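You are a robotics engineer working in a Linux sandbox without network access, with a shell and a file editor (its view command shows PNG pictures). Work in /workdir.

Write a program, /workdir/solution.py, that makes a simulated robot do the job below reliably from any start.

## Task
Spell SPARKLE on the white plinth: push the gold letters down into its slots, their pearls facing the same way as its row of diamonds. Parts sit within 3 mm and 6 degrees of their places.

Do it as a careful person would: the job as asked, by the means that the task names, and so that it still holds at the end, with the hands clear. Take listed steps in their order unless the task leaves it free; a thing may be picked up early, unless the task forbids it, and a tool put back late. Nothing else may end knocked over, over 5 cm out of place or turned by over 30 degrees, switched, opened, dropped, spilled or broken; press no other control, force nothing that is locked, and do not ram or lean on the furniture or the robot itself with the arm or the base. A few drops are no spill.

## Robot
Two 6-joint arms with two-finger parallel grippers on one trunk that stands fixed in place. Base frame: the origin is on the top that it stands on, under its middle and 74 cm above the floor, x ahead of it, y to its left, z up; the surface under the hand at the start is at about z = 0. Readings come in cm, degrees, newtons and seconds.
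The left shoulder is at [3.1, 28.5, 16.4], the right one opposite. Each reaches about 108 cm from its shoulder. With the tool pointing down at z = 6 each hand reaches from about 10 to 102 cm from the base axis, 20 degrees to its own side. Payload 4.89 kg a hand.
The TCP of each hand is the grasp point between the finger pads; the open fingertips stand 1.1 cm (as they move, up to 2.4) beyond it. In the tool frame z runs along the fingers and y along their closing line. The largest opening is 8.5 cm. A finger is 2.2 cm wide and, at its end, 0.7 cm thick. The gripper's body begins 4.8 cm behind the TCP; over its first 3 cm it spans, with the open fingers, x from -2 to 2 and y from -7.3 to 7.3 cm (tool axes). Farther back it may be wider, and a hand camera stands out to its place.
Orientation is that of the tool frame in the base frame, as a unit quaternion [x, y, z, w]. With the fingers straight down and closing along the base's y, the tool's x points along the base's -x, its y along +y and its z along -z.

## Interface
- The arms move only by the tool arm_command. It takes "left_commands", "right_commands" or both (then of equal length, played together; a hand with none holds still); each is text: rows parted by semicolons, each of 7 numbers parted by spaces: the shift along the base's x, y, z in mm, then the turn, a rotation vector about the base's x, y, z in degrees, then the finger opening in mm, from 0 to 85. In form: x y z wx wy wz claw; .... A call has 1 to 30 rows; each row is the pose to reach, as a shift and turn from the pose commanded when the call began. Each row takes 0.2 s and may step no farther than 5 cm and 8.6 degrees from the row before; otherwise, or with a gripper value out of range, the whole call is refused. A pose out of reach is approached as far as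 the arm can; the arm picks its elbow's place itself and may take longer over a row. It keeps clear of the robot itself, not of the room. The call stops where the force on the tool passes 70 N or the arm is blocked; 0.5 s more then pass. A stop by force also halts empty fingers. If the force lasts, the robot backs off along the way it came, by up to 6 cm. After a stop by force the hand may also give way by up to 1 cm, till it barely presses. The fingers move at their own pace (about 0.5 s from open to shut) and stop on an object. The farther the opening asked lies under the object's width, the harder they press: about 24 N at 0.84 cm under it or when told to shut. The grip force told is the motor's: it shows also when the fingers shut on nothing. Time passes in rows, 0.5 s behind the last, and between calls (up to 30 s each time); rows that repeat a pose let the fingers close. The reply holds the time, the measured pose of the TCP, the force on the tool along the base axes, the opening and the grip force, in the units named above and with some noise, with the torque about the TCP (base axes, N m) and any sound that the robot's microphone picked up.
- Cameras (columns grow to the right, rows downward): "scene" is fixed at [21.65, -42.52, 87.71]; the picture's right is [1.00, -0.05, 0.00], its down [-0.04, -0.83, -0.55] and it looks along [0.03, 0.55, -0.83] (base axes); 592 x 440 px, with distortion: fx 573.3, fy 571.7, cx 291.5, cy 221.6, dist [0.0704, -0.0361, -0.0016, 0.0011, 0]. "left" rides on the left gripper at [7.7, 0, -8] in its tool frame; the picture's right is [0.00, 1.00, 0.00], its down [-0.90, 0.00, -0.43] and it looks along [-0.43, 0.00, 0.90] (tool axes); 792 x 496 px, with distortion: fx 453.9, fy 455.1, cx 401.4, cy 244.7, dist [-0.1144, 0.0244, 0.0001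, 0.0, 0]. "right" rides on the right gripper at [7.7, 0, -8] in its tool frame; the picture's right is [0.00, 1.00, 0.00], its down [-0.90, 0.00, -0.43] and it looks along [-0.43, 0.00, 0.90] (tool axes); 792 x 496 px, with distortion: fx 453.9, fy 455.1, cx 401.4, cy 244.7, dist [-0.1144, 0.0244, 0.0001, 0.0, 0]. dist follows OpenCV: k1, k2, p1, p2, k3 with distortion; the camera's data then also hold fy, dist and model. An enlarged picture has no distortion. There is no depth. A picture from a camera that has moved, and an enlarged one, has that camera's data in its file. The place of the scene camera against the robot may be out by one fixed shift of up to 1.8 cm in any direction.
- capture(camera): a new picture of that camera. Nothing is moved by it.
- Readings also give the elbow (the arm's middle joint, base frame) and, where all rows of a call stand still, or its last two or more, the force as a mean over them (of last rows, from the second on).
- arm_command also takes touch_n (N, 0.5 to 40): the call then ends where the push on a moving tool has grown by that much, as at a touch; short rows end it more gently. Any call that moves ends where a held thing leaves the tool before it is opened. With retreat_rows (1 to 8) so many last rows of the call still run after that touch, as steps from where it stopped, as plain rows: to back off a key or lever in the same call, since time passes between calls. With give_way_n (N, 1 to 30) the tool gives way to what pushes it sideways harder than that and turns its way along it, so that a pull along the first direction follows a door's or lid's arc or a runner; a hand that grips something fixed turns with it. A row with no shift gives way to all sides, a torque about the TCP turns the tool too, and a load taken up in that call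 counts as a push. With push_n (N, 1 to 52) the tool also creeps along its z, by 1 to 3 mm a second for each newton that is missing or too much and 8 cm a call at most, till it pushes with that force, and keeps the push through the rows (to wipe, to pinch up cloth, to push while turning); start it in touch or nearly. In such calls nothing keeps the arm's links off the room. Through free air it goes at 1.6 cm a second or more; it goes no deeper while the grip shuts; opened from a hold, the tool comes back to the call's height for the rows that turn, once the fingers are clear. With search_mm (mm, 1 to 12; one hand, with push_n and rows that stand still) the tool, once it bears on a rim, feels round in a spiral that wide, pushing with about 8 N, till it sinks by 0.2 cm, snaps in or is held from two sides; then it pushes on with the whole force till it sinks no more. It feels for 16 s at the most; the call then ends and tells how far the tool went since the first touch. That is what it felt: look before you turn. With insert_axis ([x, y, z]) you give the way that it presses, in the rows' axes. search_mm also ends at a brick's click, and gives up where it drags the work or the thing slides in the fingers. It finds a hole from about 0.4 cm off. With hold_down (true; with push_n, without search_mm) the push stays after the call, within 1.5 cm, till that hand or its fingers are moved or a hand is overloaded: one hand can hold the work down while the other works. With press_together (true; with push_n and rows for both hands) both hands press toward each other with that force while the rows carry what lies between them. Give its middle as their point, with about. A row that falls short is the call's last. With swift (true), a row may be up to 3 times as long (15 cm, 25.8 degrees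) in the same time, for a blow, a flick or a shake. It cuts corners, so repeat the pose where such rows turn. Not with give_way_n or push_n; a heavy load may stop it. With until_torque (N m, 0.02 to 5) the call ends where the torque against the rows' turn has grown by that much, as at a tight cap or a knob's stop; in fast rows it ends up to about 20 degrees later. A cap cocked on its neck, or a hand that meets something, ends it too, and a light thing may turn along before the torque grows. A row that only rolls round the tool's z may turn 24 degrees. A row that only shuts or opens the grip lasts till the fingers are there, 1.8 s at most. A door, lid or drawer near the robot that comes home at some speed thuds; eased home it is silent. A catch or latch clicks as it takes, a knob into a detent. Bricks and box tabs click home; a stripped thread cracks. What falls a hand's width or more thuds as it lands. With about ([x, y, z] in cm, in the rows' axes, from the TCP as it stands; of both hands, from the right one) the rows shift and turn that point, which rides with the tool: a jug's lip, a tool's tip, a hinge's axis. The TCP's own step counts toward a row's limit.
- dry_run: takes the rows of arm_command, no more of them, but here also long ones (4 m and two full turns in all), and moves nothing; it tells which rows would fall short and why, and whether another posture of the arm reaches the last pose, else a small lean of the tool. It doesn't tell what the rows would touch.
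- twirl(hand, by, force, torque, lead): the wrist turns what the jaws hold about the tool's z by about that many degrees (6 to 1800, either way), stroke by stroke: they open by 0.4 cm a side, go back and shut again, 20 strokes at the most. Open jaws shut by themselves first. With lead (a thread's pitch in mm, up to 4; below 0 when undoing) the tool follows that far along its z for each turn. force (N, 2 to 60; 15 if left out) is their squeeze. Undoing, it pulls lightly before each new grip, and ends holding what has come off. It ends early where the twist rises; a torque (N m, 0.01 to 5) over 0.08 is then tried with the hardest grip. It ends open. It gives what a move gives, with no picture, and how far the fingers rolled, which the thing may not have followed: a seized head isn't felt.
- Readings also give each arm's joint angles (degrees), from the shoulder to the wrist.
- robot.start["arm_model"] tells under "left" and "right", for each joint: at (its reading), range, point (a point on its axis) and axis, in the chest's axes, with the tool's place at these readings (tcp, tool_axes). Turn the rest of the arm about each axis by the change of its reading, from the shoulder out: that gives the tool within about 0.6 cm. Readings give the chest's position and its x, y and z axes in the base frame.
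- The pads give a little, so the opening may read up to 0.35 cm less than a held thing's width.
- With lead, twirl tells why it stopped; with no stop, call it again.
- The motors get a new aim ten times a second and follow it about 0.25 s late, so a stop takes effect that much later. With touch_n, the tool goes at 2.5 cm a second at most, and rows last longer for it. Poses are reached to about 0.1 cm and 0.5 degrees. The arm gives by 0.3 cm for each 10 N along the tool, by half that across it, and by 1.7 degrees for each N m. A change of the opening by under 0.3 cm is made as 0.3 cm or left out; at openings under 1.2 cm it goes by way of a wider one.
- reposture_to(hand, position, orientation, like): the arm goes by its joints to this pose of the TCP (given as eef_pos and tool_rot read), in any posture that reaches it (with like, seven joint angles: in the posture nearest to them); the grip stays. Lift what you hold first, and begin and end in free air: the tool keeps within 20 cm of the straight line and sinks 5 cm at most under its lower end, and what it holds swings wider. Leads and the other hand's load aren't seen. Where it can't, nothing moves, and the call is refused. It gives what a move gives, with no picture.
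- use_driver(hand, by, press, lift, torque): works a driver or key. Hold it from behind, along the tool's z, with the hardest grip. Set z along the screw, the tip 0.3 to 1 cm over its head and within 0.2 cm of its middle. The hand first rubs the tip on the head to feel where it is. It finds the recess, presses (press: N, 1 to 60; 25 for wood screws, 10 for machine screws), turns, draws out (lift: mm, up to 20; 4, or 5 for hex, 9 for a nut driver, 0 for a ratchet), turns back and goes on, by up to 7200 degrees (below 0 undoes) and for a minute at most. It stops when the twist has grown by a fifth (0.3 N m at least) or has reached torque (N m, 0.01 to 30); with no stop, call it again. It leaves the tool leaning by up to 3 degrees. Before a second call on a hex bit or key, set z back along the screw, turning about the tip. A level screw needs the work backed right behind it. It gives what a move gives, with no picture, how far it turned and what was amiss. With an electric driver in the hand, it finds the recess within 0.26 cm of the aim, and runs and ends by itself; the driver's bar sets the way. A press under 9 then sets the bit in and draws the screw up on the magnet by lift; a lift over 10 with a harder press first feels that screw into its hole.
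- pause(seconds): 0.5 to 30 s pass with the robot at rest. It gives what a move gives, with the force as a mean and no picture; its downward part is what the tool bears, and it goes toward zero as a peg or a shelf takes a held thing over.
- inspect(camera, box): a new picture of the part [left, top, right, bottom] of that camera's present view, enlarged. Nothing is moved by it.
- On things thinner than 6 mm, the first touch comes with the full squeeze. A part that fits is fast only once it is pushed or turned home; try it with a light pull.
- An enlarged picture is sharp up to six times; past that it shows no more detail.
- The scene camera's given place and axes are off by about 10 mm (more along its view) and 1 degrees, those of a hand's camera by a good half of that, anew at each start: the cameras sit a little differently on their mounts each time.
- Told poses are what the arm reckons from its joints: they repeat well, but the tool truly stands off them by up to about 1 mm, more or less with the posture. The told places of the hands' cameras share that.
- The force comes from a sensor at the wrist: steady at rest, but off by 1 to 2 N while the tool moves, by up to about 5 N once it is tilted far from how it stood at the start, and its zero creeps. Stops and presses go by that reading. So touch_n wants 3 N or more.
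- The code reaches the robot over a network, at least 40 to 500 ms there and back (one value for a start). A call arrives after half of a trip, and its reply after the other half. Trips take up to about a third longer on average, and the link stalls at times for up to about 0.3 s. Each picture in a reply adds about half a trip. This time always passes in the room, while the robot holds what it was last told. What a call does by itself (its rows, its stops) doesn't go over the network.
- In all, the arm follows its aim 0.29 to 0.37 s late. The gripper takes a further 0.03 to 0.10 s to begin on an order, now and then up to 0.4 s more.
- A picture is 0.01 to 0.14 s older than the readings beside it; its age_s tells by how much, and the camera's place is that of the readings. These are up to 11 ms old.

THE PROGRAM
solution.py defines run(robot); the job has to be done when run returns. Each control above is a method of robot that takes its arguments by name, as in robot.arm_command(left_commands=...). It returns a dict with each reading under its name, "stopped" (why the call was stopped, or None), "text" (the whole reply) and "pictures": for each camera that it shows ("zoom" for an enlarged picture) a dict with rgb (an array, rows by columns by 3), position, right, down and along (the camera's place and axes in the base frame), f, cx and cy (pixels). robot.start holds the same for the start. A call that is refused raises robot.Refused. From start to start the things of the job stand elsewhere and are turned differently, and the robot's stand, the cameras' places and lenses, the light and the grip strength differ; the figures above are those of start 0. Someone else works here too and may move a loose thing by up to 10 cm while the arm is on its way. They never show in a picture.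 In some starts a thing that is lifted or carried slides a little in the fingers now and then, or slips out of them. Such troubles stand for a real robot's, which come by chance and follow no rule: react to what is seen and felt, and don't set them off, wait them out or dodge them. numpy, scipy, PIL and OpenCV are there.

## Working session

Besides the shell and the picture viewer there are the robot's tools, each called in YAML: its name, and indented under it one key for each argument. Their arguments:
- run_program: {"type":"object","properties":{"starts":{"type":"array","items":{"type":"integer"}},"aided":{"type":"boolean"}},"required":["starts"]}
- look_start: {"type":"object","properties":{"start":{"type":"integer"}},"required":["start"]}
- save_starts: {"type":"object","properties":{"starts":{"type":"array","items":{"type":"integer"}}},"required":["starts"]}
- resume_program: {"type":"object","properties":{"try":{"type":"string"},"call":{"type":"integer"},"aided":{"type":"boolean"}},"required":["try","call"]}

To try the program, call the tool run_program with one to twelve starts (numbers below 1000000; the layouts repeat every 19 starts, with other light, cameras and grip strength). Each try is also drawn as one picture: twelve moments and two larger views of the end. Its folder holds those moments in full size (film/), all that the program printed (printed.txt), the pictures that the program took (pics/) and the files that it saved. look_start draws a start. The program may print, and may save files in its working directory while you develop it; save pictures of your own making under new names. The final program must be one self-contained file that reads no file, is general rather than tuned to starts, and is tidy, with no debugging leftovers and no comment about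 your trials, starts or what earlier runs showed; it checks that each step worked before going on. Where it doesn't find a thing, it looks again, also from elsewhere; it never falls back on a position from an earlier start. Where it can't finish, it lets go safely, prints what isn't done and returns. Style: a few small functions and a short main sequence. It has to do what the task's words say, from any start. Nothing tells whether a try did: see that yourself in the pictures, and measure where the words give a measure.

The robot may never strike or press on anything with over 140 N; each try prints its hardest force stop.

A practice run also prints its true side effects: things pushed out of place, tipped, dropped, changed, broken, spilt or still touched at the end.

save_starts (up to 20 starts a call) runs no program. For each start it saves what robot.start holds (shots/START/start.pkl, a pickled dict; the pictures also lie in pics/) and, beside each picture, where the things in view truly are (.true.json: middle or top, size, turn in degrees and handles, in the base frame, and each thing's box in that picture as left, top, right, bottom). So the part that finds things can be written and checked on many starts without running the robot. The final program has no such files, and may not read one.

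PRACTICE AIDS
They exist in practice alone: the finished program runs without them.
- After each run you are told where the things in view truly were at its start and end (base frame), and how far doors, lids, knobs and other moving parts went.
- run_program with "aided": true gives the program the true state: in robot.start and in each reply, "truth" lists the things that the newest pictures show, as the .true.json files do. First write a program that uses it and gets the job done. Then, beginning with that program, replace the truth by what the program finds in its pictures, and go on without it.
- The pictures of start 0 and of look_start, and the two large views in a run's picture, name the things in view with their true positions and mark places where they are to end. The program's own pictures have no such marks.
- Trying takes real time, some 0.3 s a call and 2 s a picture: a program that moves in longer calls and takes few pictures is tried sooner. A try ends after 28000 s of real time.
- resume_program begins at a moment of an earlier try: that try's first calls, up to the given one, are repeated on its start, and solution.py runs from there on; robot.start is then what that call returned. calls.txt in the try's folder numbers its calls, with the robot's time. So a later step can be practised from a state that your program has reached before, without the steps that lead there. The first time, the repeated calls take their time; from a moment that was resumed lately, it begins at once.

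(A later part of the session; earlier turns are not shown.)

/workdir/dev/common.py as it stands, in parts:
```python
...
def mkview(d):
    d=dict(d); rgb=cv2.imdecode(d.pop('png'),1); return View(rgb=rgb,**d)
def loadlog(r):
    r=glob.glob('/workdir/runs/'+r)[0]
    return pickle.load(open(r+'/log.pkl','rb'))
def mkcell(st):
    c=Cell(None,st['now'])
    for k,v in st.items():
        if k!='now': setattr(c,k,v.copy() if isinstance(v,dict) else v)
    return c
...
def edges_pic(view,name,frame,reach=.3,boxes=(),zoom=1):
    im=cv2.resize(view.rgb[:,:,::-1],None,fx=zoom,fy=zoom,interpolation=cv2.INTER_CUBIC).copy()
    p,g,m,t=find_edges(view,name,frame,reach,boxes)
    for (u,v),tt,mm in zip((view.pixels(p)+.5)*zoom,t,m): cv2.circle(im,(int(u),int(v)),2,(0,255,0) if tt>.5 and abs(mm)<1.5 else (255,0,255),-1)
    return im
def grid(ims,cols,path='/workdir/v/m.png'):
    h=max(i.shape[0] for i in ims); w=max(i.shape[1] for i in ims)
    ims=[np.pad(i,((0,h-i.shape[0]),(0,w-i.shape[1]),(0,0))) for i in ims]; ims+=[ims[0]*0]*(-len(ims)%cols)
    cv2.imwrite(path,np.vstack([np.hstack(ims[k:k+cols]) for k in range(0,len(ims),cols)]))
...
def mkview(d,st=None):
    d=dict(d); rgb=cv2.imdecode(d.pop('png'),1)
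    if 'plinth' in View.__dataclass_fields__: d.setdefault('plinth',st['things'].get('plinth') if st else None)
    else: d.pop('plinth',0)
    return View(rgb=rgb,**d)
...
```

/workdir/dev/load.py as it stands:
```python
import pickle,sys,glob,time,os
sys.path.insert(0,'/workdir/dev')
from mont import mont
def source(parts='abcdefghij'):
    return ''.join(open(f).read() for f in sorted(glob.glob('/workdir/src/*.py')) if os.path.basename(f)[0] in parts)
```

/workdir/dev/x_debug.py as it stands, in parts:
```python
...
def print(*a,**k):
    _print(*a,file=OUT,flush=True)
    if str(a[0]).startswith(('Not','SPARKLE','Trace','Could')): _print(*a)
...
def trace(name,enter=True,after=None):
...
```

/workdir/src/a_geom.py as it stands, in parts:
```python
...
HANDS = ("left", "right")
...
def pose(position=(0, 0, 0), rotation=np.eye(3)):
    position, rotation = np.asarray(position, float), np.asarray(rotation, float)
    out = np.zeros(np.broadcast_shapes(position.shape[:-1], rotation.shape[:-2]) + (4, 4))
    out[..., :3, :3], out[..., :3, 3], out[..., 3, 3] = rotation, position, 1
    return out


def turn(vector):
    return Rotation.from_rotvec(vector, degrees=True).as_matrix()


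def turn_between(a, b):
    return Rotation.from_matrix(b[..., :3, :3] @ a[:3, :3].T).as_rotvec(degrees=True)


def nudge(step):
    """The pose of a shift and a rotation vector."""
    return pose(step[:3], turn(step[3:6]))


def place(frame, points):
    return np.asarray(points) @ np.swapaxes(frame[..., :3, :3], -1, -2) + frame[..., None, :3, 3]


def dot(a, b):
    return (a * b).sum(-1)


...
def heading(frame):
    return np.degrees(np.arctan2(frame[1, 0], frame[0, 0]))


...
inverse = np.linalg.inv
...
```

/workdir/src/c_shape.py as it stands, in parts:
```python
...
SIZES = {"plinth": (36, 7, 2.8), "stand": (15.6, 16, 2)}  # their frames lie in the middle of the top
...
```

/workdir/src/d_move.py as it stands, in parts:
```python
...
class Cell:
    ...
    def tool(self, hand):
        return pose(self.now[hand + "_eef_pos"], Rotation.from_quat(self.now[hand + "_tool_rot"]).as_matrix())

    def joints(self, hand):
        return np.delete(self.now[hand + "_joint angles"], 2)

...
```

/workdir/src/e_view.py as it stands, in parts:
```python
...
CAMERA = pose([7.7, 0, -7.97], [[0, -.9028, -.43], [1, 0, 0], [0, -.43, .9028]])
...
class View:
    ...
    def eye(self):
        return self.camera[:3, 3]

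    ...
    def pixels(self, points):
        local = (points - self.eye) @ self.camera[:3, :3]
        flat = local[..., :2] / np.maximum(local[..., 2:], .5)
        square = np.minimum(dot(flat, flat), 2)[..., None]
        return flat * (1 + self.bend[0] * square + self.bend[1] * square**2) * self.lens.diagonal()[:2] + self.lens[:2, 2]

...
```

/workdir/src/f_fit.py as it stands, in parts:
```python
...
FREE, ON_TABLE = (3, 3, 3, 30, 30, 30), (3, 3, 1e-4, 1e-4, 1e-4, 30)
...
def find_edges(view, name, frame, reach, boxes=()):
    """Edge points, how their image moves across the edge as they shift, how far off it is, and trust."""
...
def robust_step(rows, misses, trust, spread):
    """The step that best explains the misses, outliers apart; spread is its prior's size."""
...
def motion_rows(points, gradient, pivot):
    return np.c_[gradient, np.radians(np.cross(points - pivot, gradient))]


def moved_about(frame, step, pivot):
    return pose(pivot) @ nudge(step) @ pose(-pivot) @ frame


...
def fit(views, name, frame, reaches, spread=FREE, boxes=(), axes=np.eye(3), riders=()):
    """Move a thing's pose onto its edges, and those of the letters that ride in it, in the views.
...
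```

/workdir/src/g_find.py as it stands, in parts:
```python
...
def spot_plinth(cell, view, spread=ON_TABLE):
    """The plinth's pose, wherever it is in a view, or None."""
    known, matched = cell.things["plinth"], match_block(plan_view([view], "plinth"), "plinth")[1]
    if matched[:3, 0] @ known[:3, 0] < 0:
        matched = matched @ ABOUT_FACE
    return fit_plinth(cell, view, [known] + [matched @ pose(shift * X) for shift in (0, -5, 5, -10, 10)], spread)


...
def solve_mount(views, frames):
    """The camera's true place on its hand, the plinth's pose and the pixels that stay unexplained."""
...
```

```bash
cd /workdir; cat > dev/t_slip.py <<'EOF'
import glob,re,collections
rows=[]
for d in sorted(glob.glob('/workdir/runs/0[12]*')):
    try: L=open(d+'/trace.txt').read().split('\n')
    except: continue
    cur=None
    for l in L:
        m=re.search(r'> pick (\w) (\w+) P\((\[.*?\]) r(\[.*?\])\) ([\d.]+)',l)
        if m: cur=dict(run=d[-12:],letter=m[1],hand=m[2],p=m[3],r=m[4],w=float(m[5]),phase='pick',ev='ok',call=l.split()[0]); rows.append(cur)
        if cur is None: continue
        if '> hand_over' in l: cur['phase']='carry'
        if 'closed' in l and cur['phase']=='carry':
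            cur=dict(run=d[-12:],letter=cur['letter'],hand='-',p='',r='',w=1.21,phase='taken',ev='ok',call=l.split()[0]); rows.append(cur)
        if '> insert' in l: cur['phase']='insert'
        if 'Setback' in l and ('slipped' in l or 'proper' in l or 'shifted' in l or 'turned' in l): cur['ev']=l.split(': ')[1][-38:]+' @'+cur['phase']
print(len(rows))
C=collections.Counter((r['w']>1.4 and (r['w']==4.4 and 'bar' or 'edge') or 'face'+('2' if r['w']==1.21 else ''),re.sub(r'\b[A-Z]\b|left|right','',r['ev'])) for r in rows)
for k,v in sorted(C.items()): print(k,v)
for r in rows:
    if r['ev']!='ok': print(*r.values())
EOF
python3 dev/t_slip.py
```

```text
972
('bar', ' has shifted in the  hand @carry') 1
('bar', ' slipped out of the  hand @carry') 7
('bar', ' slipped out of the  hand @pick') 15
('bar', 'ft hand did not get a proper grip on  @pick') 4
('bar', 'ht hand did not get a proper grip on  @pick') 3
('bar', 'ok') 217
('edge', ' has shifted in the  hand @carry') 2
('edge', ' slipped out of the  hand @pick') 1
('edge', 'ft hand did not get a proper grip on  @pick') 1
('edge', 'ht hand did not get a proper grip on  @pick') 1
('edge', 'ok') 48
('face', ' has shifted in the  hand @carry') 4
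('face', ' has turned in the  hand @insert') 1
('face', ' slipped out of the  hand @insert') 2
('face', ' slipped out of the  hand @pick') 4
('face', 'ok') 338
('face2', ' has shifted in the  hand @carry') 3
('face2', ' has turned in the  hand @insert') 3
('face2', ' slipped out of the  hand @insert') 1
('face2', 'ok') 316
/011_start14 K left [0.0, 1.91, 0.34] [69.3, 69.3, -69.3] 4.4 carry K slipped out of the left hand @carry 132
/015_start10 R right [0.0, 1.71, 0.34] [69.3, 69.3, -69.3] 4.4 pick ht hand did not get a proper grip on R @pick 165
/015_start10 E left [0.0, 1.71, 0.34] [69.3, 69.3, -69.3] 4.4 pick E slipped out of the left hand @pick 304
/015_start11 A left [0.0, -1.95, -0.3] [-42.9, -42.9, -82.4] 4.4 pick A slipped out of the left hand @pick 113
/015_start15 P left [0.0, 1.71, 0.94] [69.3, -69.3, 69.3] 4.4 pick P slipped out of the left hand @pick 149
s/015_start5 A left [0.0, 1.94, -1.26] [69.3, 69.3, -69.3] 2.0 carry A has shifted in the left hand @carry 128
s/015_start5 L left [0.0, 1.71, 0.94] [69.3, 69.3, -69.3] 4.4 pick L slipped out of the left hand @pick 236
s/015_start9 E left [-0.08, -0.1, 4.93] [-0.0, -165.0, -0.0] 1.2 pick E slipped out of the left hand @pick 246
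/016_start19 E -   1.21 carry E has shifted in the right hand @carry 233
/016_start19 E right [-2.41, -0.1, 5.71] [166.3, 0.0, 68.9] 1.2 insert E has shifted in the right hand @carry 359
/016_start35 S -   1.21 carry S has turned in the left hand @insert 99
/016_start35 S -   1.21 carry S has shifted in the left hand @carry 123
/016_start35 A left [0.0, 1.71, 0.34] [69.3, -69.3, 69.3] 4.4 pick ft hand did not get a proper grip on A @pick 215
/016_start37 K left [0.0, 1.95, 0.74] [83.7, 83.7, -58.6] 4.4 pick ft hand did not get a proper grip on K @pick 149
/019_start38 E left [0.91, -1.41, 2.36] [-84.9, -22.4, 32.1] 7.22 pick E slipped out of the left hand @pick 246
/019_start47 S -   1.21 carry S has turned in the left hand @insert 250
/019_start47 S -   1.21 carry S has turned in the left hand @insert 276
/019_start53 K left [0.0, 1.71, 0.34] [69.3, 69.3, -69.3] 4.4 pick K slipped out of the left hand @pick 111
/019_start53 E left [-1.01, -0.1, 0.5] [127.3, 0.0, 127.3] 1.35 carry E has shifted in the left hand @carry 177
/019_start53 K -   1.21 insert K has shifted in the right hand @carry 235
/019_start53 S right [1.91, -0.1, 6.79] [-0.0, -150.0, -0.0] 1.2 pick S slipped out of the right hand @pick 507
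/019_start53 S right [1.21, -0.1, 6.79] [173.9, 0.0, -46.6] 1.2 pick S slipped out of the right hand @pick 546
/019_start53 S right [1.91, -0.1, 4.69] [173.9, 0.0, -46.6] 1.2 carry S has turned in the right hand @insert 588
/019_start53 P -   1.21 insert P slipped out of the right hand @insert 799
/020_start64 P right [0.0, 1.71, 0.94] [69.3, 69.3, -69.3] 4.4 pick P slipped out of the right hand @pick 107
/020_start64 A left [0.0, 1.78, -0.83] [31.3, -31.3, 86.0] 4.4 carry A slipped out of the left hand @carry 339
/020_start66 A left [-0.7, -0.1, 4.31] [180.0, 0.0, 0.0] 1.2 insert A slipped out of the left hand @insert 86
/020_start66 S right [0.0, 1.71, 0.34] [69.3, 69.3, -69.3] 4.4 carry S slipped out of the right hand @carry 279
/020_start72 S right [1.01, -0.1, 5.71] [-0.0, -135.0, -0.0] 1.2 insert S slipped out of the right hand @insert 280
021_start111 L left [-1.4, -0.1, 4.31] [180.0, 0.0, 0.0] 1.2 pick L slipped out of the left hand @pick 205
021_start115 A left [-2.41, -0.1, 2.91] [166.3, 0.0, 68.9] 1.35 carry A has shifted in the left hand @carry 360
021_start118 L left [0.79, 1.91, 0.1] [0.8, -126.9, 126.9] 2.6 pick ft hand did not get a proper grip on L @pick 242
022_start201 A left [0.0, -1.95, -0.3] [-42.9, -42.9, -82.4] 4.4 pick ft hand did not get a proper grip on A @pick 211
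022_start206 S right [0.0, 1.71, 0.34] [69.3, 69.3, -69.3] 4.4 pick ht hand did not get a proper grip on S @pick 81
023_start301 A left [0.0, 1.71, 0.34] [69.3, 69.3, -69.3] 4.4 pick A slipped out of the left hand @pick 123
023_start303 L left [0.0, -1.71, 0.34] [-69.3, -69.3, -69.3] 4.4 pick L slipped out of the left hand @pick 159
023_start303 K left [0.0, 1.95, 0.74] [83.7, 83.7, -58.6] 4.4 pick K slipped out of the left hand @pick 261
023_start303 S right [0.0, -1.71, 0.34] [-69.3, 69.3, 69.3] 4.4 carry S slipped out of the right hand @carry 338
024_start312 K left [0.0, -1.71, 0.34] [-69.3, 69.3, 69.3] 4.4 carry K has shifted in the left hand @carry 208
024_start313 K left [2.41, -0.1, 1.2] [-0.0, -90.0, -0.0] 1.35 carry K has shifted in the left hand @carry 191
025_start316 A left [0.0, 1.71, 0.34] [69.3, 69.3, -69.3] 4.4 pick ft hand did not get a proper grip on A @pick 125
025_start316 E left [0.0, -1.95, -0.3] [-42.9, -42.9, -82.4] 4.4 pick E slipped out of the left hand @pick 288
025_start322 K left [0.0, 1.71, 0.94] [69.3, 69.3, -69.3] 4.4 carry K slipped out of the left hand @carry 226
026_start325 P right [0.0, 1.95, -0.3] [42.9, -42.9, 82.4] 4.4 pick P slipped out of the right hand @pick 83
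026_start325 A left [0.0, 1.71, 0.34] [69.3, 69.3, -69.3] 4.4 pick A slipped out of the left hand @pick 161
026_start325 R right [-0.01, 1.79, 3.7] [68.1, 71.1, -71.1] 3.78 pick ht hand did not get a proper grip on R @pick 239
026_start325 R right [0.0, 1.71, 0.34] [69.3, -69.3, 69.3] 4.4 carry R slipped out of the right hand @carry 278
026_start325 L right [0.0, 1.71, 0.34] [69.3, 69.3, -69.3] 4.4 pick L slipped out of the right hand @pick 354
026_start326 R right [0.0, 1.71, 0.94] [69.3, 69.3, -69.3] 4.4 pick R slipped out of the right hand @pick 186
026_start327 L left [0.79, 1.91, 0.1] [0.8, -126.9, 126.9] 2.6 carry L has shifted in the left hand @carry 227
026_start329 P right [0.0, -1.95, -0.07] [-54.3, -54.3, -77.6] 4.4 pick ht hand did not get a proper grip on P @pick 99
026_start330 P right [0.0, 1.71, 0.94] [69.3, 69.3, -69.3] 4.4 pick P slipped out of the right hand @pick 117
026_start333 E left [0.0, 1.71, 0.34] [69.3, 69.3, -69.3] 4.4 carry E slipped out of the left hand @carry 267
```

```bash
cd /workdir; grep -h "mount" runs/02[3-6]*/trace.txt | grep -v xx | awk '{print $NF}' | tr -d ')' | sort -n | awk '{a[NR]=$1} END{print NR, a[1],a[int(NR*.25)],a[int(NR*.5)],a[int(NR*.75)],a[NR]}'; for d in runs/02[3-6]*; do echo -n "${d#runs/} "; grep "mount" $d/trace.txt | sed 's/.*mount (P(//; s/) P(.*) / /' | tail -2 | tr '\n' ' '; echo; done
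```

```text
134 0.30 0.55 0.98 2.00 3.35
023_start300 [-0.11, 0.52, 0.71] r[0.4, 0.2, -0.1] 0.72) [0.02, 0.34, -0.96] r[-0.4, 0.0, 0.4] 0.45) 
023_start301 [0.38, 0.49, -0.12] r[0.1, 0.4, 0.2] 0.55) [0.41, -0.86, 2.01] r[-0.3, 0.2, 0.4] 0.34) 
023_start302 [-0.1, -0.32, -0.71] r[0.5, -0.1, 0.7] 0.87) [0.19, -0.3, 0.02] r[-0.1, -0.3, 0.6] 0.41) 
023_start303 [-0.39, -0.46, -1.25] r[0.1, 0.2, 0.1] 0.55) [0.64, -0.62, 0.02] r[-0.1, 0.3, -0.5] 0.41) 
023_start304 [-0.3, -0.24, -0.11] r[-0.6, 0.2, -0.7] 0.51) [-0.29, -0.01, -0.81] r[-0.5, -0.2, -0.4] 0.46) 
023_start305 [0.39, -0.0, 1.17] r[-0.3, -0.1, 0.0] 0.61) [-0.56, 0.06, -0.27] r[-0.1, -0.0, -0.0] 0.30) 
023_start306 [0.24, 0.23, 0.62] r[0.1, -0.3, -0.2] 0.56) [-0.02, -0.13, -0.01] r[-0.4, -0.1, -1.0] 0.60) 
023_start307 [0.04, 0.31, 0.66] r[-0.3, -0.0, -0.1] 0.56) [0.18, 0.34, 0.02] r[-0.2, 0.1, -0.1] 0.64) 
024_start303 [-0.45, -0.47, -1.25] r[0.1, 0.3, 0.1] 0.55) [0.72, -0.58, 0.04] r[0.0, 0.2, -0.4] 0.63) 
024_start305 [0.41, -0.02, 1.16] r[-0.4, -0.1, 0.0] 0.65) [-0.54, 0.02, -0.27] r[-0.2, -0.0, -0.1] 0.32) 
024_start308 [-0.18, 0.0, 0.48] r[0.0, 0.1, 0.0] 1.00) [-0.1, -0.21, -0.96] r[-0.5, 0.1, 0.5] 0.67) 
024_start309 [-0.69, 0.35, -0.52] r[0.3, -0.1, 0.5] 1.07) [0.23, -0.2, -0.5] r[-0.1, 0.4, 0.4] 0.98) 
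024_start310 [-0.15, 0.08, 0.11] r[0.1, 0.3, 0.7] 0.66) [-0.1, 0.06, -0.27] r[0.5, 0.7, -0.4] 0.50) 
024_start311 [-0.2, 0.41, -0.49] r[-0.4, -0.1, -0.5] 0.58) [0.37, 0.34, -0.17] r[0.3, -0.3, 0.6] 0.37) 
024_start312 [-0.07, 0.32, -1.06] r[-0.1, -0.2, 0.1] 0.46) [0.22, 0.22, 0.07] r[-0.0, -0.2, -0.2] 0.38) 
024_start313 [-0.02, -0.01, 0.22] r[0.5, -0.3, 0.1] 0.46) [0.02, 0.16, -0.92] r[-0.1, -0.1, -0.4] 0.60) 
024_start314 [0.12, 0.35, 0.96] r[-0.0, -0.5, -0.6] 0.45) [-0.17, 0.2, -1.07] r[0.6, 0.2, 0.7] 0.36) 
025_start308 [-0.14, -0.0, 0.51] r[0.0, -0.0, 0.1] 0.91) [-0.04, -0.29, -0.98] r[-0.7, 0.0, 0.4] 0.79) 
025_start315 [0.33, -0.53, -0.18] r[0.1, 0.6, -0.3] 0.50) [0.19, -0.07, 1.16] r[-0.3, 0.4, 0.1] 0.44) 
025_start316 [-0.18, 0.34, -0.02] r[-0.0, 0.5, 0.1] 1.19) [0.06, -0.03, 0.02] r[-0.3, 0.2, -0.2] 0.43) 
025_start317 [-0.02, 0.41, 0.85] r[0.2, -0.1, 0.6] 0.58) [-0.17, 0.19, 0.4] r[0.2, 0.4, -0.5] 0.60) 
025_start318 [0.18, -0.58, -0.56] r[-0.5, 0.1, -0.3] 0.90) [0.52, 0.04, -0.49] r[0.7, -0.5, -0.5] 0.41) 
025_start319 [-0.15, -0.48, 0.4] r[0.3, 0.2, 0.0] 1.05) [0.06, 0.48, -0.38] r[-0.0, 0.2, 0.0] 0.38) 
025_start320 [0.47, 0.38, 1.43] r[0.3, -0.2, 0.6] 0.50) [0.05, 0.05, 0.03] r[-0.1, -0.4, 0.2] 0.59) 
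025_start321 [-0.19, -0.42, 0.08] r[-0.6, -0.1, 0.2] 0.55) [0.33, -0.29, -1.62] r[-0.3, -0.3, 0.3] 0.39) 
025_start322 [-0.12, -0.14, 0.68] r[-0.4, 0.6, -0.2] 0.55) [0.02, 0.06, 0.87] r[0.0, -0.5, 0.5] 0.39) 
025_start323 [0.18, 0.03, -0.16] r[-0.6, -0.2, 0.2] 0.85) [0.41, 0.05, -0.47] r[-0.7, -0.8, -0.5] 1.30) 
026_start324 [-0.32, -0.58, -0.42] r[0.8, 0.4, -0.1] 0.77) [0.13, -0.87, -1.53] r[0.2, 0.6, -0.0] 0.47) 
026_start325 [0.49, 0.05, -0.65] r[-0.2, -0.7, 1.0] 0.69) [-0.26, 0.11, -0.63] r[-0.1, -0.1, -0.4] 0.47) 
026_start326 [-0.36, 0.09, -0.95] r[-0.8, 0.1, 0.1] 0.98) [0.33, -0.44, -0.04] r[0.1, -0.3, 0.5] 0.60) 
026_start327 [-0.34, 0.33, 0.9] r[-0.3, 0.2, 0.2] 0.70) [-0.16, 0.42, -0.24] r[-0.0, -0.6, -0.4] 0.44) 
026_start328 [-0.03, 0.32, -0.44] r[0.2, 0.7, 0.1] 0.75) [-0.46, -0.75, 1.06] r[-0.5, -0.2, -0.4] 0.75) 
026_start329 [0.29, 0.11, 0.06] r[0.0, 0.0, 0.4] 0.51) [-0.74, -0.37, -0.39] r[0.0, -0.0, 0.1] 0.35) 
026_start330 [0.02, 0.34, 0.39] r[-0.4, -0.2, 0.4] 0.76) [0.15, -0.92, -0.03] r[0.3, 0.6, -0.1] 0.95) 
026_start331 [0.18, -0.44, 0.33] r[-0.3, -0.2, 0.3] 0.99) [0.14, 0.05, 0.81] r[-0.4, 0.0, -0.4] 0.53) 
026_start332 [0.91, 0.73, 0.09] r[0.8, -0.6, 0.5] 1.45) [0.32, -0.0, -0.74] r[-0.0, -0.5, 0.0] 0.36) 
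026_start333 [-0.61, -0.66, -0.09] r[-0.5, -0.4, -0.2] 0.65) [0.89, -0.44, 0.51] r[0.1, -0.4, 0.2] 0.59) 
```

```bash
cd /workdir/dev; cat > t_cal.py <<'EOF'
exec(open('/workdir/dev/common.py').read())
L=loadlog('026_start332')
E=[e for e in L if e[0]=='view' and e[2][-1]=='calibrate']
final=[e for e in L if e[0]=='view'][-1][4]
print(final['things']['plinth'][:3,3],heading(final['things']['plinth']))
true=pose([29.6,24.0,2.8],turn(146.7*Z))
for e in E[:8]+E[18:26]+E[-10:]:
    view,cell=mkview(e[3],e[4]),mkcell(e[4])
    view.camera=view.told@final['mount'][view.hand]
    f=fit([view],'plinth',true,(1,.6,.3,.15,.1),FREE)
    f2=fit([view],'plinth',true,(1,.6,.3,.15,.1),ON_TABLE)
    print(e[1],view.hand,np.round(cell.joints(view.hand)),'free',np.round(f.frame[:3,3]-true[:3,3],2),np.round(turn_between(true,f.frame),2),'table',np.round(f2.frame[:2,3]-true[:2,3],2),np.round(turn_between(true,f2.frame)[2],2),round(f2.share,2))
EOF
timeout 300 python3 t_cal.py
```

```text
[29.62396983 24.03148272  2.8       ] -33.33598058431592
22 left [ 36.  -3. 123. 116. 114. -83.] free [ 0.14 -0.1  -0.01] [-0.05  0.02 -0.76] table [ 0.15 -0.1 ] -0.76 0.96
24 left [ -29.  -12.  132.   89.   73. -153.] free [ 0.14 -0.01 -0.04] [ 0.93 -1.32 -0.53] table [ 0.22 -0.  ] -1.51 0.95
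27 left [-49.  10. 117.  57.  80.   4.] free [ 0.1  -0.06 -0.05] [-0.82 -0.25 -0.46] table [ 0.15 -0.03] -1.14 0.91
29 left [ 12. -18. 130.  86.  97. -17.] free [ 0.22 -0.23 -0.17] [-0.78  1.49 -0.68] table [ 0.2  -0.22] -0.66 0.94
31 left [ 44. -16. 132. 112. 109. 104.] free [ 0.13 -0.14  0.03] [-0.91  0.8  -0.63] table [ 0.13 -0.1 ] -0.79 0.97
34 left [ 56.  18.  92.  68. 126. -15.] free [ 0.05 -0.08  0.07] [ 0.73  0.4  -0.35] table [ 0.04 -0.02] -0.78 0.93
36 left [ 36.  -3. 123. 116. 114. -83.] free [ 0.15 -0.13  0.  ] [-0.1   0.06 -0.75] table [ 0.15 -0.13] -0.75 0.96
38 left [ -29.  -12.  132.   89.   73. -153.] free [ 0.13 -0.   -0.03] [ 0.91 -1.27 -0.53] table [ 0.2 -0. ] -1.46 0.95
83 left [ 36.  -2. 123. 116. 114. -83.] free [ 0.12 -0.09 -0.01] [-0.06  0.06 -0.77] table [ 0.12 -0.09] -0.77 0.96
85 left [ -29.  -12.  132.   89.   73. -154.] free [ 0.14 -0.01 -0.04] [ 0.9  -1.29 -0.56] table [0.22 0.  ] -1.52 0.95
88 left [-40.  12. 113.  57.  84. -20.] free [ 0.04 -0.11 -0.1 ] [-0.66  0.01 -0.82] table [ 0.09 -0.02] -1.21 0.94
90 left [  2. -21. 135.  77. 101. -26.] free [ 0.12 -0.34 -0.37] [ 0.01  0.97 -0.82] table [ 0.16 -0.29] -0.67 0.89
92 left [ 48. -32. 140. 102. 109. 109.] free [ 0.09 -0.23 -0.03] [-0.93  0.76 -0.66] table [ 0.06 -0.25] -0.81 0.96
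95 left [ 57.  18.  93.  69. 127. -16.] free [ 0.08 -0.07  0.05] [ 0.74  0.4  -0.33] table [ 0.06 -0.03] -0.76 0.93
97 left [ 36.  -3. 123. 116. 114. -83.] free [ 0.14 -0.11 -0.04] [-0.04  0.04 -0.77] table [ 0.14 -0.11] -0.77 0.96
99 left [ -29.  -12.  132.   89.   73. -153.] free [ 0.13  0.01 -0.05] [ 0.93 -1.28 -0.54] table [0.22 0.04] -1.45 0.94
289 left [ 44. -15. 132. 112. 109. 104.] free [ 0.14 -0.14  0.03] [-0.92  0.81 -0.62] table [ 0.14 -0.1 ] -0.79 0.97
291 left [ 57.  18.  93.  69. 126. -15.] free [ 0.06 -0.07  0.05] [ 0.72  0.43 -0.31] table [ 0.04 -0.02] -0.76 0.93
293 left [ 33.   4. 113. 101. 110. -55.] free [ 0.19 -0.13  0.02] [ 0.02  0.52 -0.78] table [ 0.17 -0.12] -0.77 0.96
295 left [ -12.  -12.  126.   90.   82. -108.] free [ 0.18 -0.06 -0.05] [ 0.97 -0.8  -0.99] table [ 0.22 -0.05] -1.18 0.96
297 right [ 47.  17. 109. 149.  83. 169.] free [-0.02  0.06  0.  ] [-1.11  0.68 -0.01] table [-0.02  0.06] -0.01 0.96
300 right [ 51.  52.  39.  72.  74. 163.] free [-0.01  0.07  0.  ] [ 0.39 -0.25 -0.06] table [-0.01  0.07] -0.06 0.97
303 right [50. 50. 33. 55. 60. 42.] free [-0.02  0.07  0.01] [-0.8   0.53  0.01] table [-0.02  0.07] 0.02 0.95
305 right [ 56.  25.  93. 130.  65. 119.] free [-0.02  0.06  0.01] [-1.27  0.8   0.02] table [-0.02  0.05] 0.02 0.94
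307 right [ 59.  14. 110. 143.  90.  -1.] free [-0.02  0.05  0.01] [-0.22  0.17  0.03] table [-0.02  0.06] 0.01 0.97
310 right [ 27.  19. 152. 230.  48. 136.] free [-0.05  0.05  0.01] [-0.08  0.04 -0.01] table [-0.04  0.05] 0.0 0.97
```

```bash
cd /workdir/dev; cat > t_cal.py <<'EOF'
exec(open('/workdir/dev/common.py').read())
L=loadlog('026_start332')
E=[e for e in L if e[0]=='view' and e[2][-1]=='calibrate']
final=[e for e in L if e[0]=='view'][-1][4]
true=pose([29.6,24.05,2.8],turn(146.7*Z))
ims=[]
for e in E[:6]+E[21:22]+E[-6:]:
    view,cell=mkview(e[3],e[4]),mkcell(e[4])
    view.camera=view.told@final['mount'][view.hand]
    f=fit([view],'plinth',true,(1,.6,.3,.15,.1),FREE)
    cam=true@inverse(f.frame)@view.camera
    m=inverse(view.told)@cam
    t=inverse(cell.tool(view.hand))@view.told
    print(e[1],view.hand,np.round(cell.joints(view.hand)),'mount',np.round(m[:3,3],2),np.round(turn_between(np.eye(4),m),2),'told in tool',np.round(t[:3,3],2),np.round(turn_between(CAMERA,t),2))
    if len(ims)<6: ims.append(edges_pic(view,'plinth',f.frame,.1))
print(view.lens,view.bend); v=mkview(E[0][3],E[0][4]); print(v.lens,v.bend)
grid(ims,2)
EOF
timeout 300 python3 t_cal.py
```

```text
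22 left [ 36.  -3. 123. 116. 114. -83.] mount [0.72 0.54 0.08] [ 0.83 -0.59 -0.23] told in tool [ 7.68  0.04 -7.97] [-0.05  0.02 -0.01]
24 left [ -29.  -12.  132.   89.   73. -153.] mount [0.71 0.1  0.07] [-0.65 -0.47 -0.31] told in tool [ 7.68  0.08 -7.95] [0.05 0.03 0.03]
27 left [-49.  10. 117.  57.  80.   4.] mount [ 0.99  0.25 -0.01] [ 0.23 -0.48 -0.23] told in tool [ 7.64 -0.04 -7.94] [ 0.08 -0.15  0.1 ]
29 left [ 12. -18. 130.  86.  97. -17.] mount [0.35 0.01 0.04] [-0.09  0.79 -0.17] told in tool [ 7.64  0.02 -8.  ] [ 0.09 -0.04 -0.07]
31 left [ 44. -16. 132. 112. 109. 104.] mount [0.98 0.22 0.18] [-0.37 -0.32 -0.07] told in tool [ 7.71 -0.03 -7.98] [-0.08 -0.   -0.02]
34 left [ 56.  18.  92.  68. 126. -15.] mount [0.8  0.19 0.11] [ 0.21 -0.44 -0.12] told in tool [ 7.64  0.01 -8.02] [ 0.06  0.02 -0.07]
90 left [  2. -21. 135.  77. 101. -26.] mount [ 0.78 -0.01  0.06] [-0.14 -0.31 -0.25] told in tool [ 7.58 -0.01 -8.03] [ 0.08  0.06 -0.02]
297 right [ 47.  17. 109. 149.  83. 169.] mount [ 0.32  0.56 -0.72] [ 1.28 -0.48 -0.05] told in tool [ 7.77 -0.06 -7.95] [-0.01 -0.08 -0.09]
300 right [ 51.  52.  39.  72.  74. 163.] mount [ 0.38 -0.2  -0.73] [-0.46 -0.61  0.06] told in tool [ 7.78 -0.05 -7.97] [-0.03 -0.   -0.01]
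303 right [50. 50. 33. 55. 60. 42.] mount [-0.17 -0.3  -0.73] [-0.55  0.26 -0.18] told in tool [ 7.69  0.08 -7.97] [ 0.11  0.07 -0.07]
305 right [ 56.  25.  93. 130.  65. 119.] mount [-0.24  0.31 -0.73] [ 0.69  0.82 -0.03] told in tool [ 7.76  0.01 -7.97] [ 0.11  0.05 -0.02]
307 right [ 59.  14. 110. 143.  90.  -1.] mount [ 0.32 -0.13 -0.73] [-0.29 -0.56  0.  ] told in tool [ 7.65  0.06 -7.96] [-0.05  0.    0.05]
310 right [ 27.  19. 152. 230.  48. 136.] mount [ 0.34  0.06 -0.72] [ 0.07 -0.48  0.01] told in tool [ 7.71 -0.05 -7.93] [-0.02 -0.03 -0.04]
[[453.9   0.  401.4]
 [  0.  455.1 244.7]
 [  0.    0.    1. ]] [-1.144e-01  2.440e-02  1.000e-04  0.000e+00  0.000e+00]
[[453.9   0.  401.4]
 [  0.  455.1 244.7]
 [  0.    0.    1. ]] [-1.144e-01  2.440e-02  1.000e-04  0.000e+00  0.000e+00]
```

View /workdir/v/m.png

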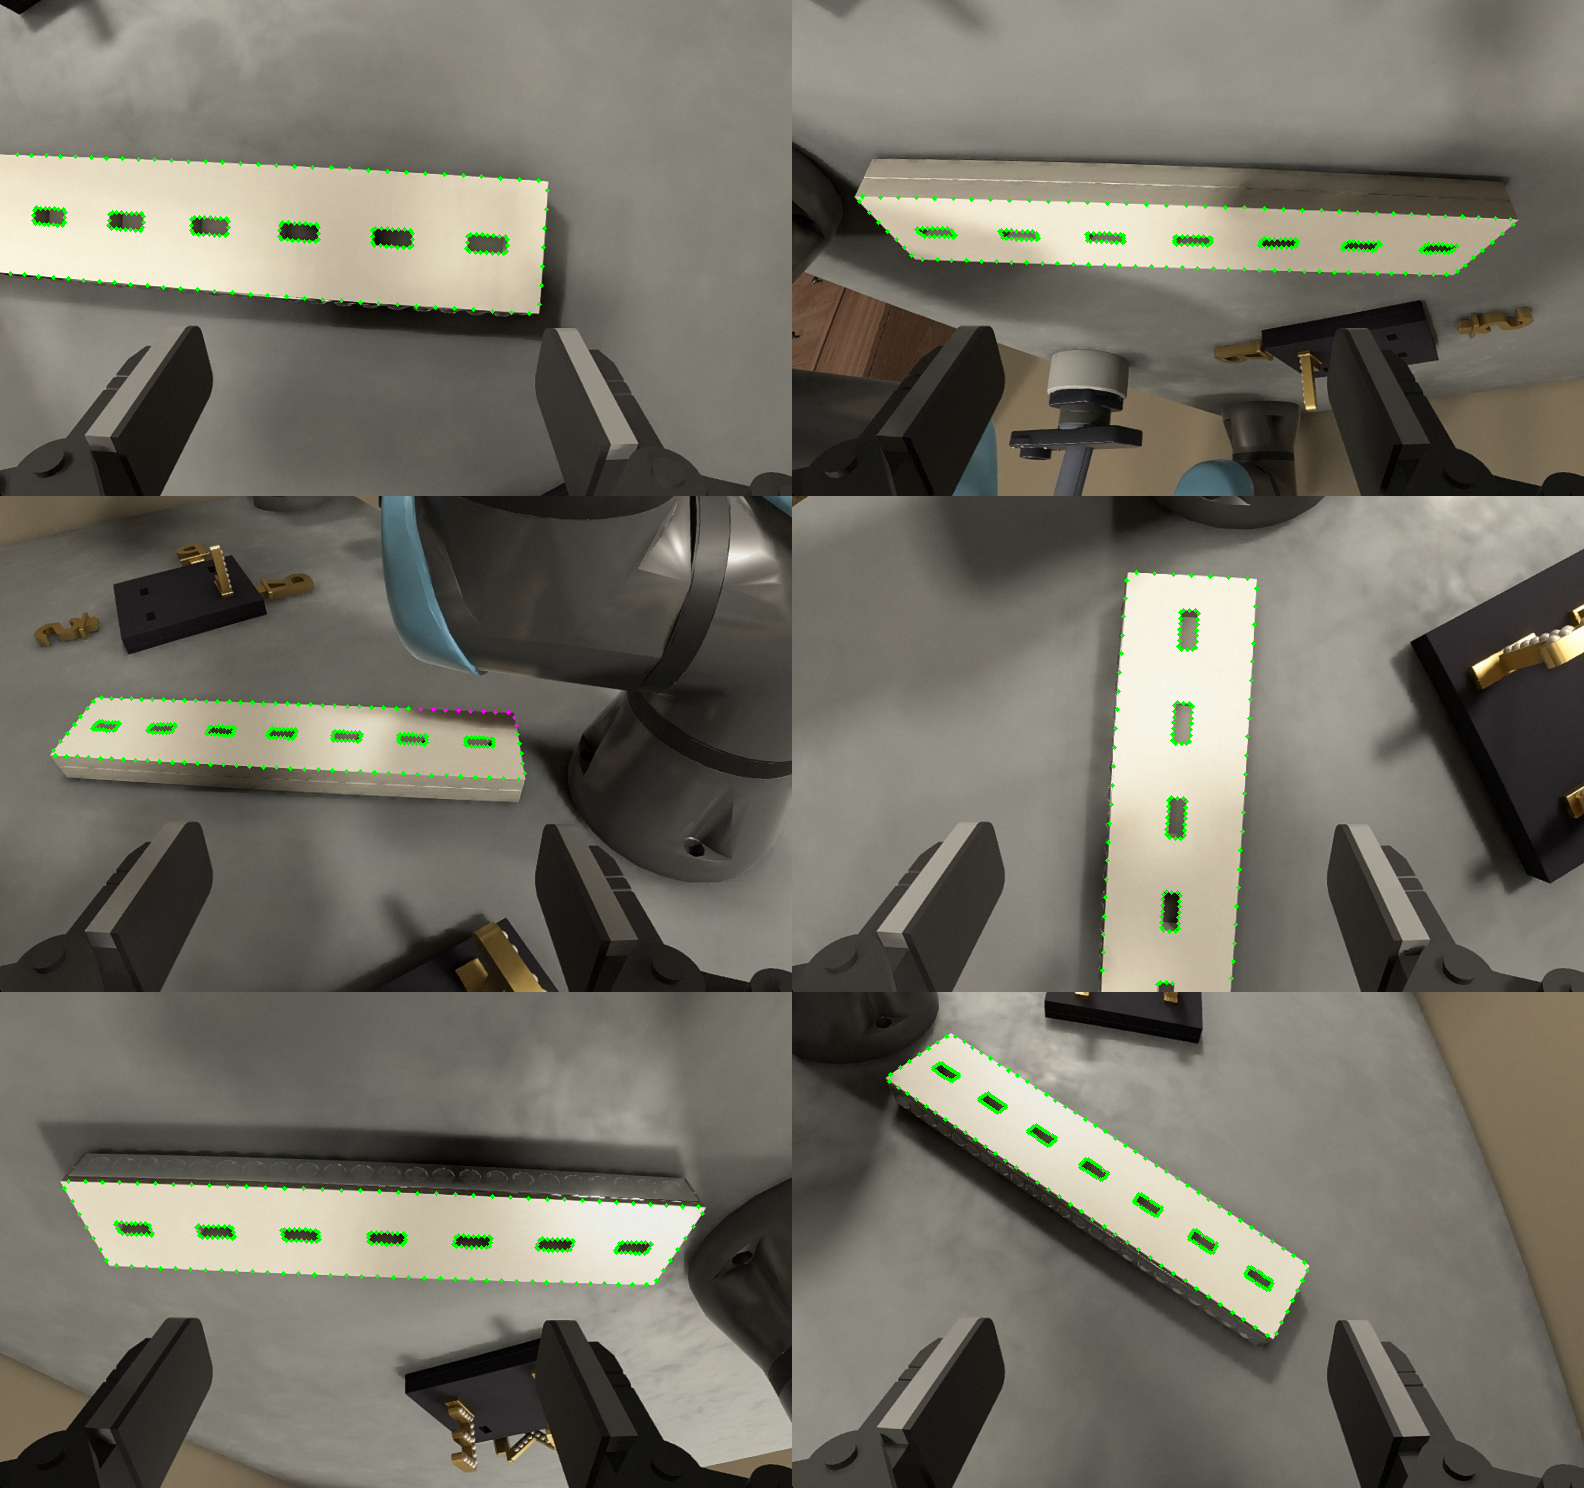

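```bash
cd /workdir/dev; cat > t_cal.py <<'EOF'
exec(open('/workdir/dev/common.py').read())
from scipy.optimize import least_squares
import sys
def problem(r,hand):
    L=loadlog(r)
    E=[e for e in L if e[0]=='view' and e[2][-1]=='calibrate' and e[3]['hand']==hand][:6]
    views=[mkview(e[3],e[4]) for e in E]
    frames=[spot_plinth(mkcell(e[4]),v,FREE) for e,v in zip(E,views)]
    return views,frames
views,frames=problem('026_start332','left')
m,p,miss=solve_mount(views,frames); print(np.round(m[:3,3],2),np.round(turn_between(np.eye(4),m),2),p[:3,3],heading(p),miss)
found=[find_edges(v,'plinth',f,.1) for v,f in zip(views,frames)]
def resid(x,split=False):
    mount=nudge(x[:6]); pl=pose([x[6],x[7],2.8],turn(x[8]*Z)); out=[]
    for v,f,(pts,g,ms,t) in zip(views,frames,found):
        old=v.pixels(pts); sl=np.stack([v.pixels(pts+.01*a)-old for a in (X,Y,Z)],-1)/.01
        across=np.einsum('nij,nj->ni',np.linalg.pinv(sl).swapaxes(1,2),g)
        w=replace(v,camera=v.told@mount)
        out.append((ms-dot(across,w.pixels(place(pl@inverse(f),pts))-old)-x[9])[t>.5])
    return out if split else np.concatenate(out)
for x0 in ([*m[:3,3],*turn_between(np.eye(4),m),*p[:2,3],heading(p),0],[.8,.2,.08,.1,-.4,-.2,29.6,24.05,146.7,0]):
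  print('start',np.percentile(np.abs(resid(np.array(x0))),90))
  for loss in ('linear','cauchy'):
    s=least_squares(resid,x0,loss=loss,f_scale=.7); print(loss,np.round(s.x,2),s.cost,np.percentile(np.abs(resid(s.x)),90),[round(np.percentile(np.abs(r),90),1) for r in resid(s.x,True)])
EOF
timeout 300 python3 t_cal.py
```

```text
[1.   0.73 0.09] [ 0.83 -0.74  0.39] [29.73956663 23.89152626  2.79999268] 146.09941877756472 1.8321773764168665
start 1.8827465883939951
linear [ 9.6000e-01  6.9000e-01  9.0000e-02  7.4000e-01 -6.2000e-01  3.6000e-01
  2.9750e+01  2.3900e+01  1.4605e+02  6.0000e-02] 640.878019112444 1.7433277024801221 [np.float64(0.8), np.float64(2.6), np.float64(1.6), np.float64(1.9), np.float64(1.0), np.float64(1.4)]
cauchy [ 1.000e+00  7.300e-01  9.000e-02  8.300e-01 -7.400e-01  3.900e-01
  2.974e+01  2.389e+01  1.461e+02  9.000e-02] 211.73358905019646 1.826015548852027 [np.float64(0.5), np.float64(3.0), np.float64(1.5), np.float64(1.9), np.float64(0.9), np.float64(2.0)]
start 4.414629887209914
linear [ 9.6000e-01  6.9000e-01  9.0000e-02  7.4000e-01 -6.2000e-01  3.6000e-01
  2.9750e+01  2.3900e+01  1.4605e+02  6.0000e-02] 640.8780191127075 1.7433262468221102 [np.float64(0.8), np.float64(2.6), np.float64(1.6), np.float64(1.9), np.float64(1.0), np.float64(1.4)]
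cauchy [ 1.000e+00  7.300e-01  9.000e-02  8.300e-01 -7.400e-01  3.900e-01
  2.974e+01  2.389e+01  1.461e+02  9.000e-02] 211.73358900071406 1.8259986892616529 [np.float64(0.5), np.float64(3.0), np.float64(1.5), np.float64(1.9), np.float64(0.9), np.float64(2.0)]
```

```bash
cd /workdir/dev; cat > t_cal.py <<'EOF'
exec(open('/workdir/dev/common.py').read())
import sys
from scipy.linalg import block_diag
def solve2(views, frames, sig):
    found = [find_edges(view, "plinth", frame, .1) for view, frame in zip(views, frames)]
    x, y, _ = np.mean([frame[:3, 3] for frame in frames], 0)
    mount, plinth = np.eye(4), pose([x, y, SIZES["plinth"][2]], turn(heading(frames[0]) * Z))
    for _ in range(5):
        rows, misses = [], []
        for view, frame, (points, gradient, miss, _) in zip(views, frames, found):
            camera = view.told @ mount
            now = place(plinth @ inverse(frame), points)
            local, slope = place(inverse(camera), now), gradient @ view.camera[:3, :3]
            local *= place(inverse(view.camera), points)[:, 2:] / local[:, 2:]
            misses.append(miss - dot(slope, local - place(inverse(view.camera), points)))
            rows.append(np.c_[motion_rows(now, slope @ camera[:3, :3].T, plinth[:3, 3]),
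                              -motion_rows(local, slope, 0), np.ones(len(now))])
        rows, misses, trust = np.vstack(rows), np.concatenate(misses), np.concatenate([f[3] for f in found])
        step = robust_step(np.c_[rows,block_diag(*[f[1] for f in found])], misses, trust, np.r_[ON_TABLE, 2, 2, 2, 2, 2, 2, .5,[sig]*(3*len(views))])
        plinth, mount = moved_about(plinth, step, plinth[:3, 3]), mount @ nudge(step[6:])
    return mount, plinth, np.percentile(np.abs(misses - rows @ step[:13])[trust > .5], 90),np.abs(step[13:]).max()
def problem(L,hand):
    E=[e for e in L if e[0]=='view' and e[2][-1]=='calibrate' and e[3]['hand']==hand][:6]
    views=[mkview(e[3],e[4]) for e in E]
    frames=[spot_plinth(mkcell(e[4]),v,FREE) for e,v in zip(E,views)]
    return zip(*[(v,f) for v,f in zip(views,frames) if f is not None])
D={}
for r in sys.argv[1:]:
    L=loadlog(r.split('/')[-1]); P={h:list(problem(L,h)) for h in HANDS}; s=r[-3:]
    for sig in (1e-4,.03,.07,.15):
        a,b=[solve2(*P[h],sig) for h in HANDS]
        d=np.r_[a[1][:2,3]-b[1][:2,3],(heading(a[1])-heading(b[1])+90)%180-90]; D.setdefault(sig,[]).append(d)
        s+=' | %s %.1f %.1f %.2f'%(np.round(d,2),a[2],b[2],max(a[3],b[3]))
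    print(s,flush=True)
for k,v in D.items(): print(k,np.round(np.sqrt(np.mean(np.square(v),0)),3))
EOF
(timeout 560 python3 t_cal.py ../runs/025* > /tmp/e1.txt 2>&1 &) ; timeout 560 python3 t_cal.py ../runs/026*; sleep 5; cat /tmp/e1.txt
```

```text
324 | [-0.09 -0.1   0.18] 0.8 0.4 0.00 | [-0.1  -0.08  0.03] 0.8 0.5 0.03 | [-0.1  -0.08  0.04] 0.9 0.5 0.05 | [-0.1  -0.07  0.06] 1.0 0.5 0.05
325 | [ 0.09  0.16 -0.01] 0.7 0.5 0.00 | [0.08 0.15 0.01] 0.7 0.5 0.02 | [0.07 0.15 0.1 ] 0.8 0.6 0.03 | [0.07 0.15 0.16] 0.9 0.8 0.05
326 | [ 0.1  -0.04  0.07] 1.0 0.6 0.00 | [ 0.1  -0.04  0.1 ] 0.8 0.6 0.03 | [ 0.1  -0.04  0.09] 0.9 0.6 0.04 | [ 0.1  -0.04  0.11] 0.9 0.6 0.05
327 | [-0.06 -0.09 -0.11] 0.7 0.4 0.00 | [-0.05 -0.08 -0.02] 0.6 0.5 0.02 | [-0.05 -0.08  0.01] 0.7 0.5 0.03 | [-0.05 -0.08  0.03] 0.8 0.6 0.05
328 | [-0.07 -0.06  0.02] 0.8 0.7 0.00 | [-0.06 -0.07  0.03] 0.7 0.8 0.03 | [-0.06 -0.07 -0.02] 0.8 0.9 0.06 | [-0.06 -0.06 -0.06] 0.8 1.0 0.08
329 | [ 0.12  0.1  -0.13] 0.5 0.3 0.00 | [ 0.11  0.09 -0.12] 0.5 0.4 0.02 | [ 0.1   0.09 -0.13] 0.6 0.5 0.03 | [ 0.1   0.08 -0.15] 0.8 0.5 0.04
330 | [0.14 0.01 0.01] 0.8 0.9 0.00 | [0.13 0.01 0.02] 0.7 0.9 0.03 | [0.12 0.01 0.01] 0.7 0.9 0.04 | [0.12 0.01 0.01] 0.7 0.9 0.05
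331 | [0.11 0.04 0.02] 1.0 0.5 0.00 | [0.12 0.03 0.01] 0.8 0.5 0.03 | [0.13 0.03 0.03] 0.8 0.5 0.04 | [0.13 0.03 0.04] 0.8 0.5 0.05
332 | [ 0.16 -0.17 -0.6 ] 1.8 0.4 0.00 | [ 0.16 -0.15 -0.48] 1.8 0.4 0.04 | [ 0.15 -0.14 -0.17] 2.2 0.4 0.11 | [ 0.15 -0.14  0.01] 2.7 0.5 0.14
333 | [ 0.06 -0.01  0.12] 0.7 0.6 0.00 | [ 0.06 -0.    0.14] 0.7 0.6 0.03 | [ 0.07 -0.    0.03] 0.9 0.6 0.06 | [ 0.07 -0.   -0.08] 1.3 0.6 0.09
0.0001 [0.103 0.094 0.211]
0.03 [0.102 0.087 0.167]
0.07 [0.101 0.083 0.083]
0.15 [0.1   0.081 0.087]
308 | [-0.11 -0.18 -0.41] 0.9 0.8 0.00 | [-0.09 -0.16 -0.19] 0.9 0.7 0.03 | [-0.08 -0.15 -0.03] 1.0 0.7 0.05 | [-0.07 -0.15  0.06] 1.0 0.7 0.07
315 | [-0.05  0.05 -0.16] 0.5 0.4 0.00 | [-0.04  0.06 -0.07] 0.5 0.5 0.02 | [-0.04  0.07  0.01] 0.6 0.5 0.03 | [-0.03  0.07  0.06] 0.7 0.5 0.04
316 | [-0.11  0.08 -0.17] 1.2 0.4 0.00 | [-0.11  0.08  0.04] 1.0 0.4 0.04 | [-0.11  0.09  0.14] 1.1 0.4 0.05 | [-0.1   0.09  0.2 ] 1.2 0.5 0.07
317 | [-0.03  0.1  -0.3 ] 0.6 0.6 0.00 | [-0.01  0.11 -0.13] 0.6 0.6 0.02 | [-0.    0.11 -0.05] 0.7 0.6 0.04 | [-0.    0.12 -0.03] 0.8 0.7 0.05
318 | [-0.   0.2  0.1] 0.9 0.4 0.00 | [0.   0.19 0.03] 0.8 0.4 0.03 | [ 0.01  0.18 -0.02] 0.8 0.5 0.03 | [ 0.01  0.18 -0.05] 0.8 0.6 0.04
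319 | [ 0.12 -0.06 -0.1 ] 1.0 0.4 0.00 | [ 0.12 -0.05 -0.09] 1.0 0.4 0.03 | [ 0.12 -0.05 -0.1 ] 1.0 0.4 0.04 | [ 0.12 -0.05 -0.1 ] 1.0 0.5 0.05
320 | [ 0.08 -0.14 -0.23] 0.5 0.6 0.00 | [ 0.08 -0.14 -0.16] 0.6 0.6 0.02 | [ 0.08 -0.14 -0.07] 0.8 0.8 0.04 | [ 0.08 -0.14 -0.03] 0.9 0.8 0.05
321 | [0.06 0.04 0.35] 0.5 0.4 0.00 | [0.06 0.03 0.32] 0.6 0.4 0.02 | [0.06 0.03 0.23] 0.7 0.4 0.05 | [0.06 0.03 0.17] 0.7 0.5 0.06
322 | [ 0.01 -0.08 -0.19] 0.6 0.4 0.00 | [ 0.01 -0.08 -0.11] 0.6 0.5 0.02 | [ 0.   -0.07 -0.06] 0.7 0.5 0.03 | [-0.   -0.07 -0.04] 0.7 0.5 0.05
323 | [-0.08  0.12 -0.2 ] 0.8 1.3 0.00 | [-0.06  0.13 -0.13] 0.8 1.0 0.04 | [-0.06  0.14 -0.14] 1.0 1.0 0.05 | [-0.06  0.14 -0.18] 1.2 1.0 0.06
0.0001 [0.076 0.118 0.241]
0.03 [0.072 0.115 0.15 ]
0.07 [0.069 0.114 0.108]
0.15 [0.068 0.114 0.11 ]
```

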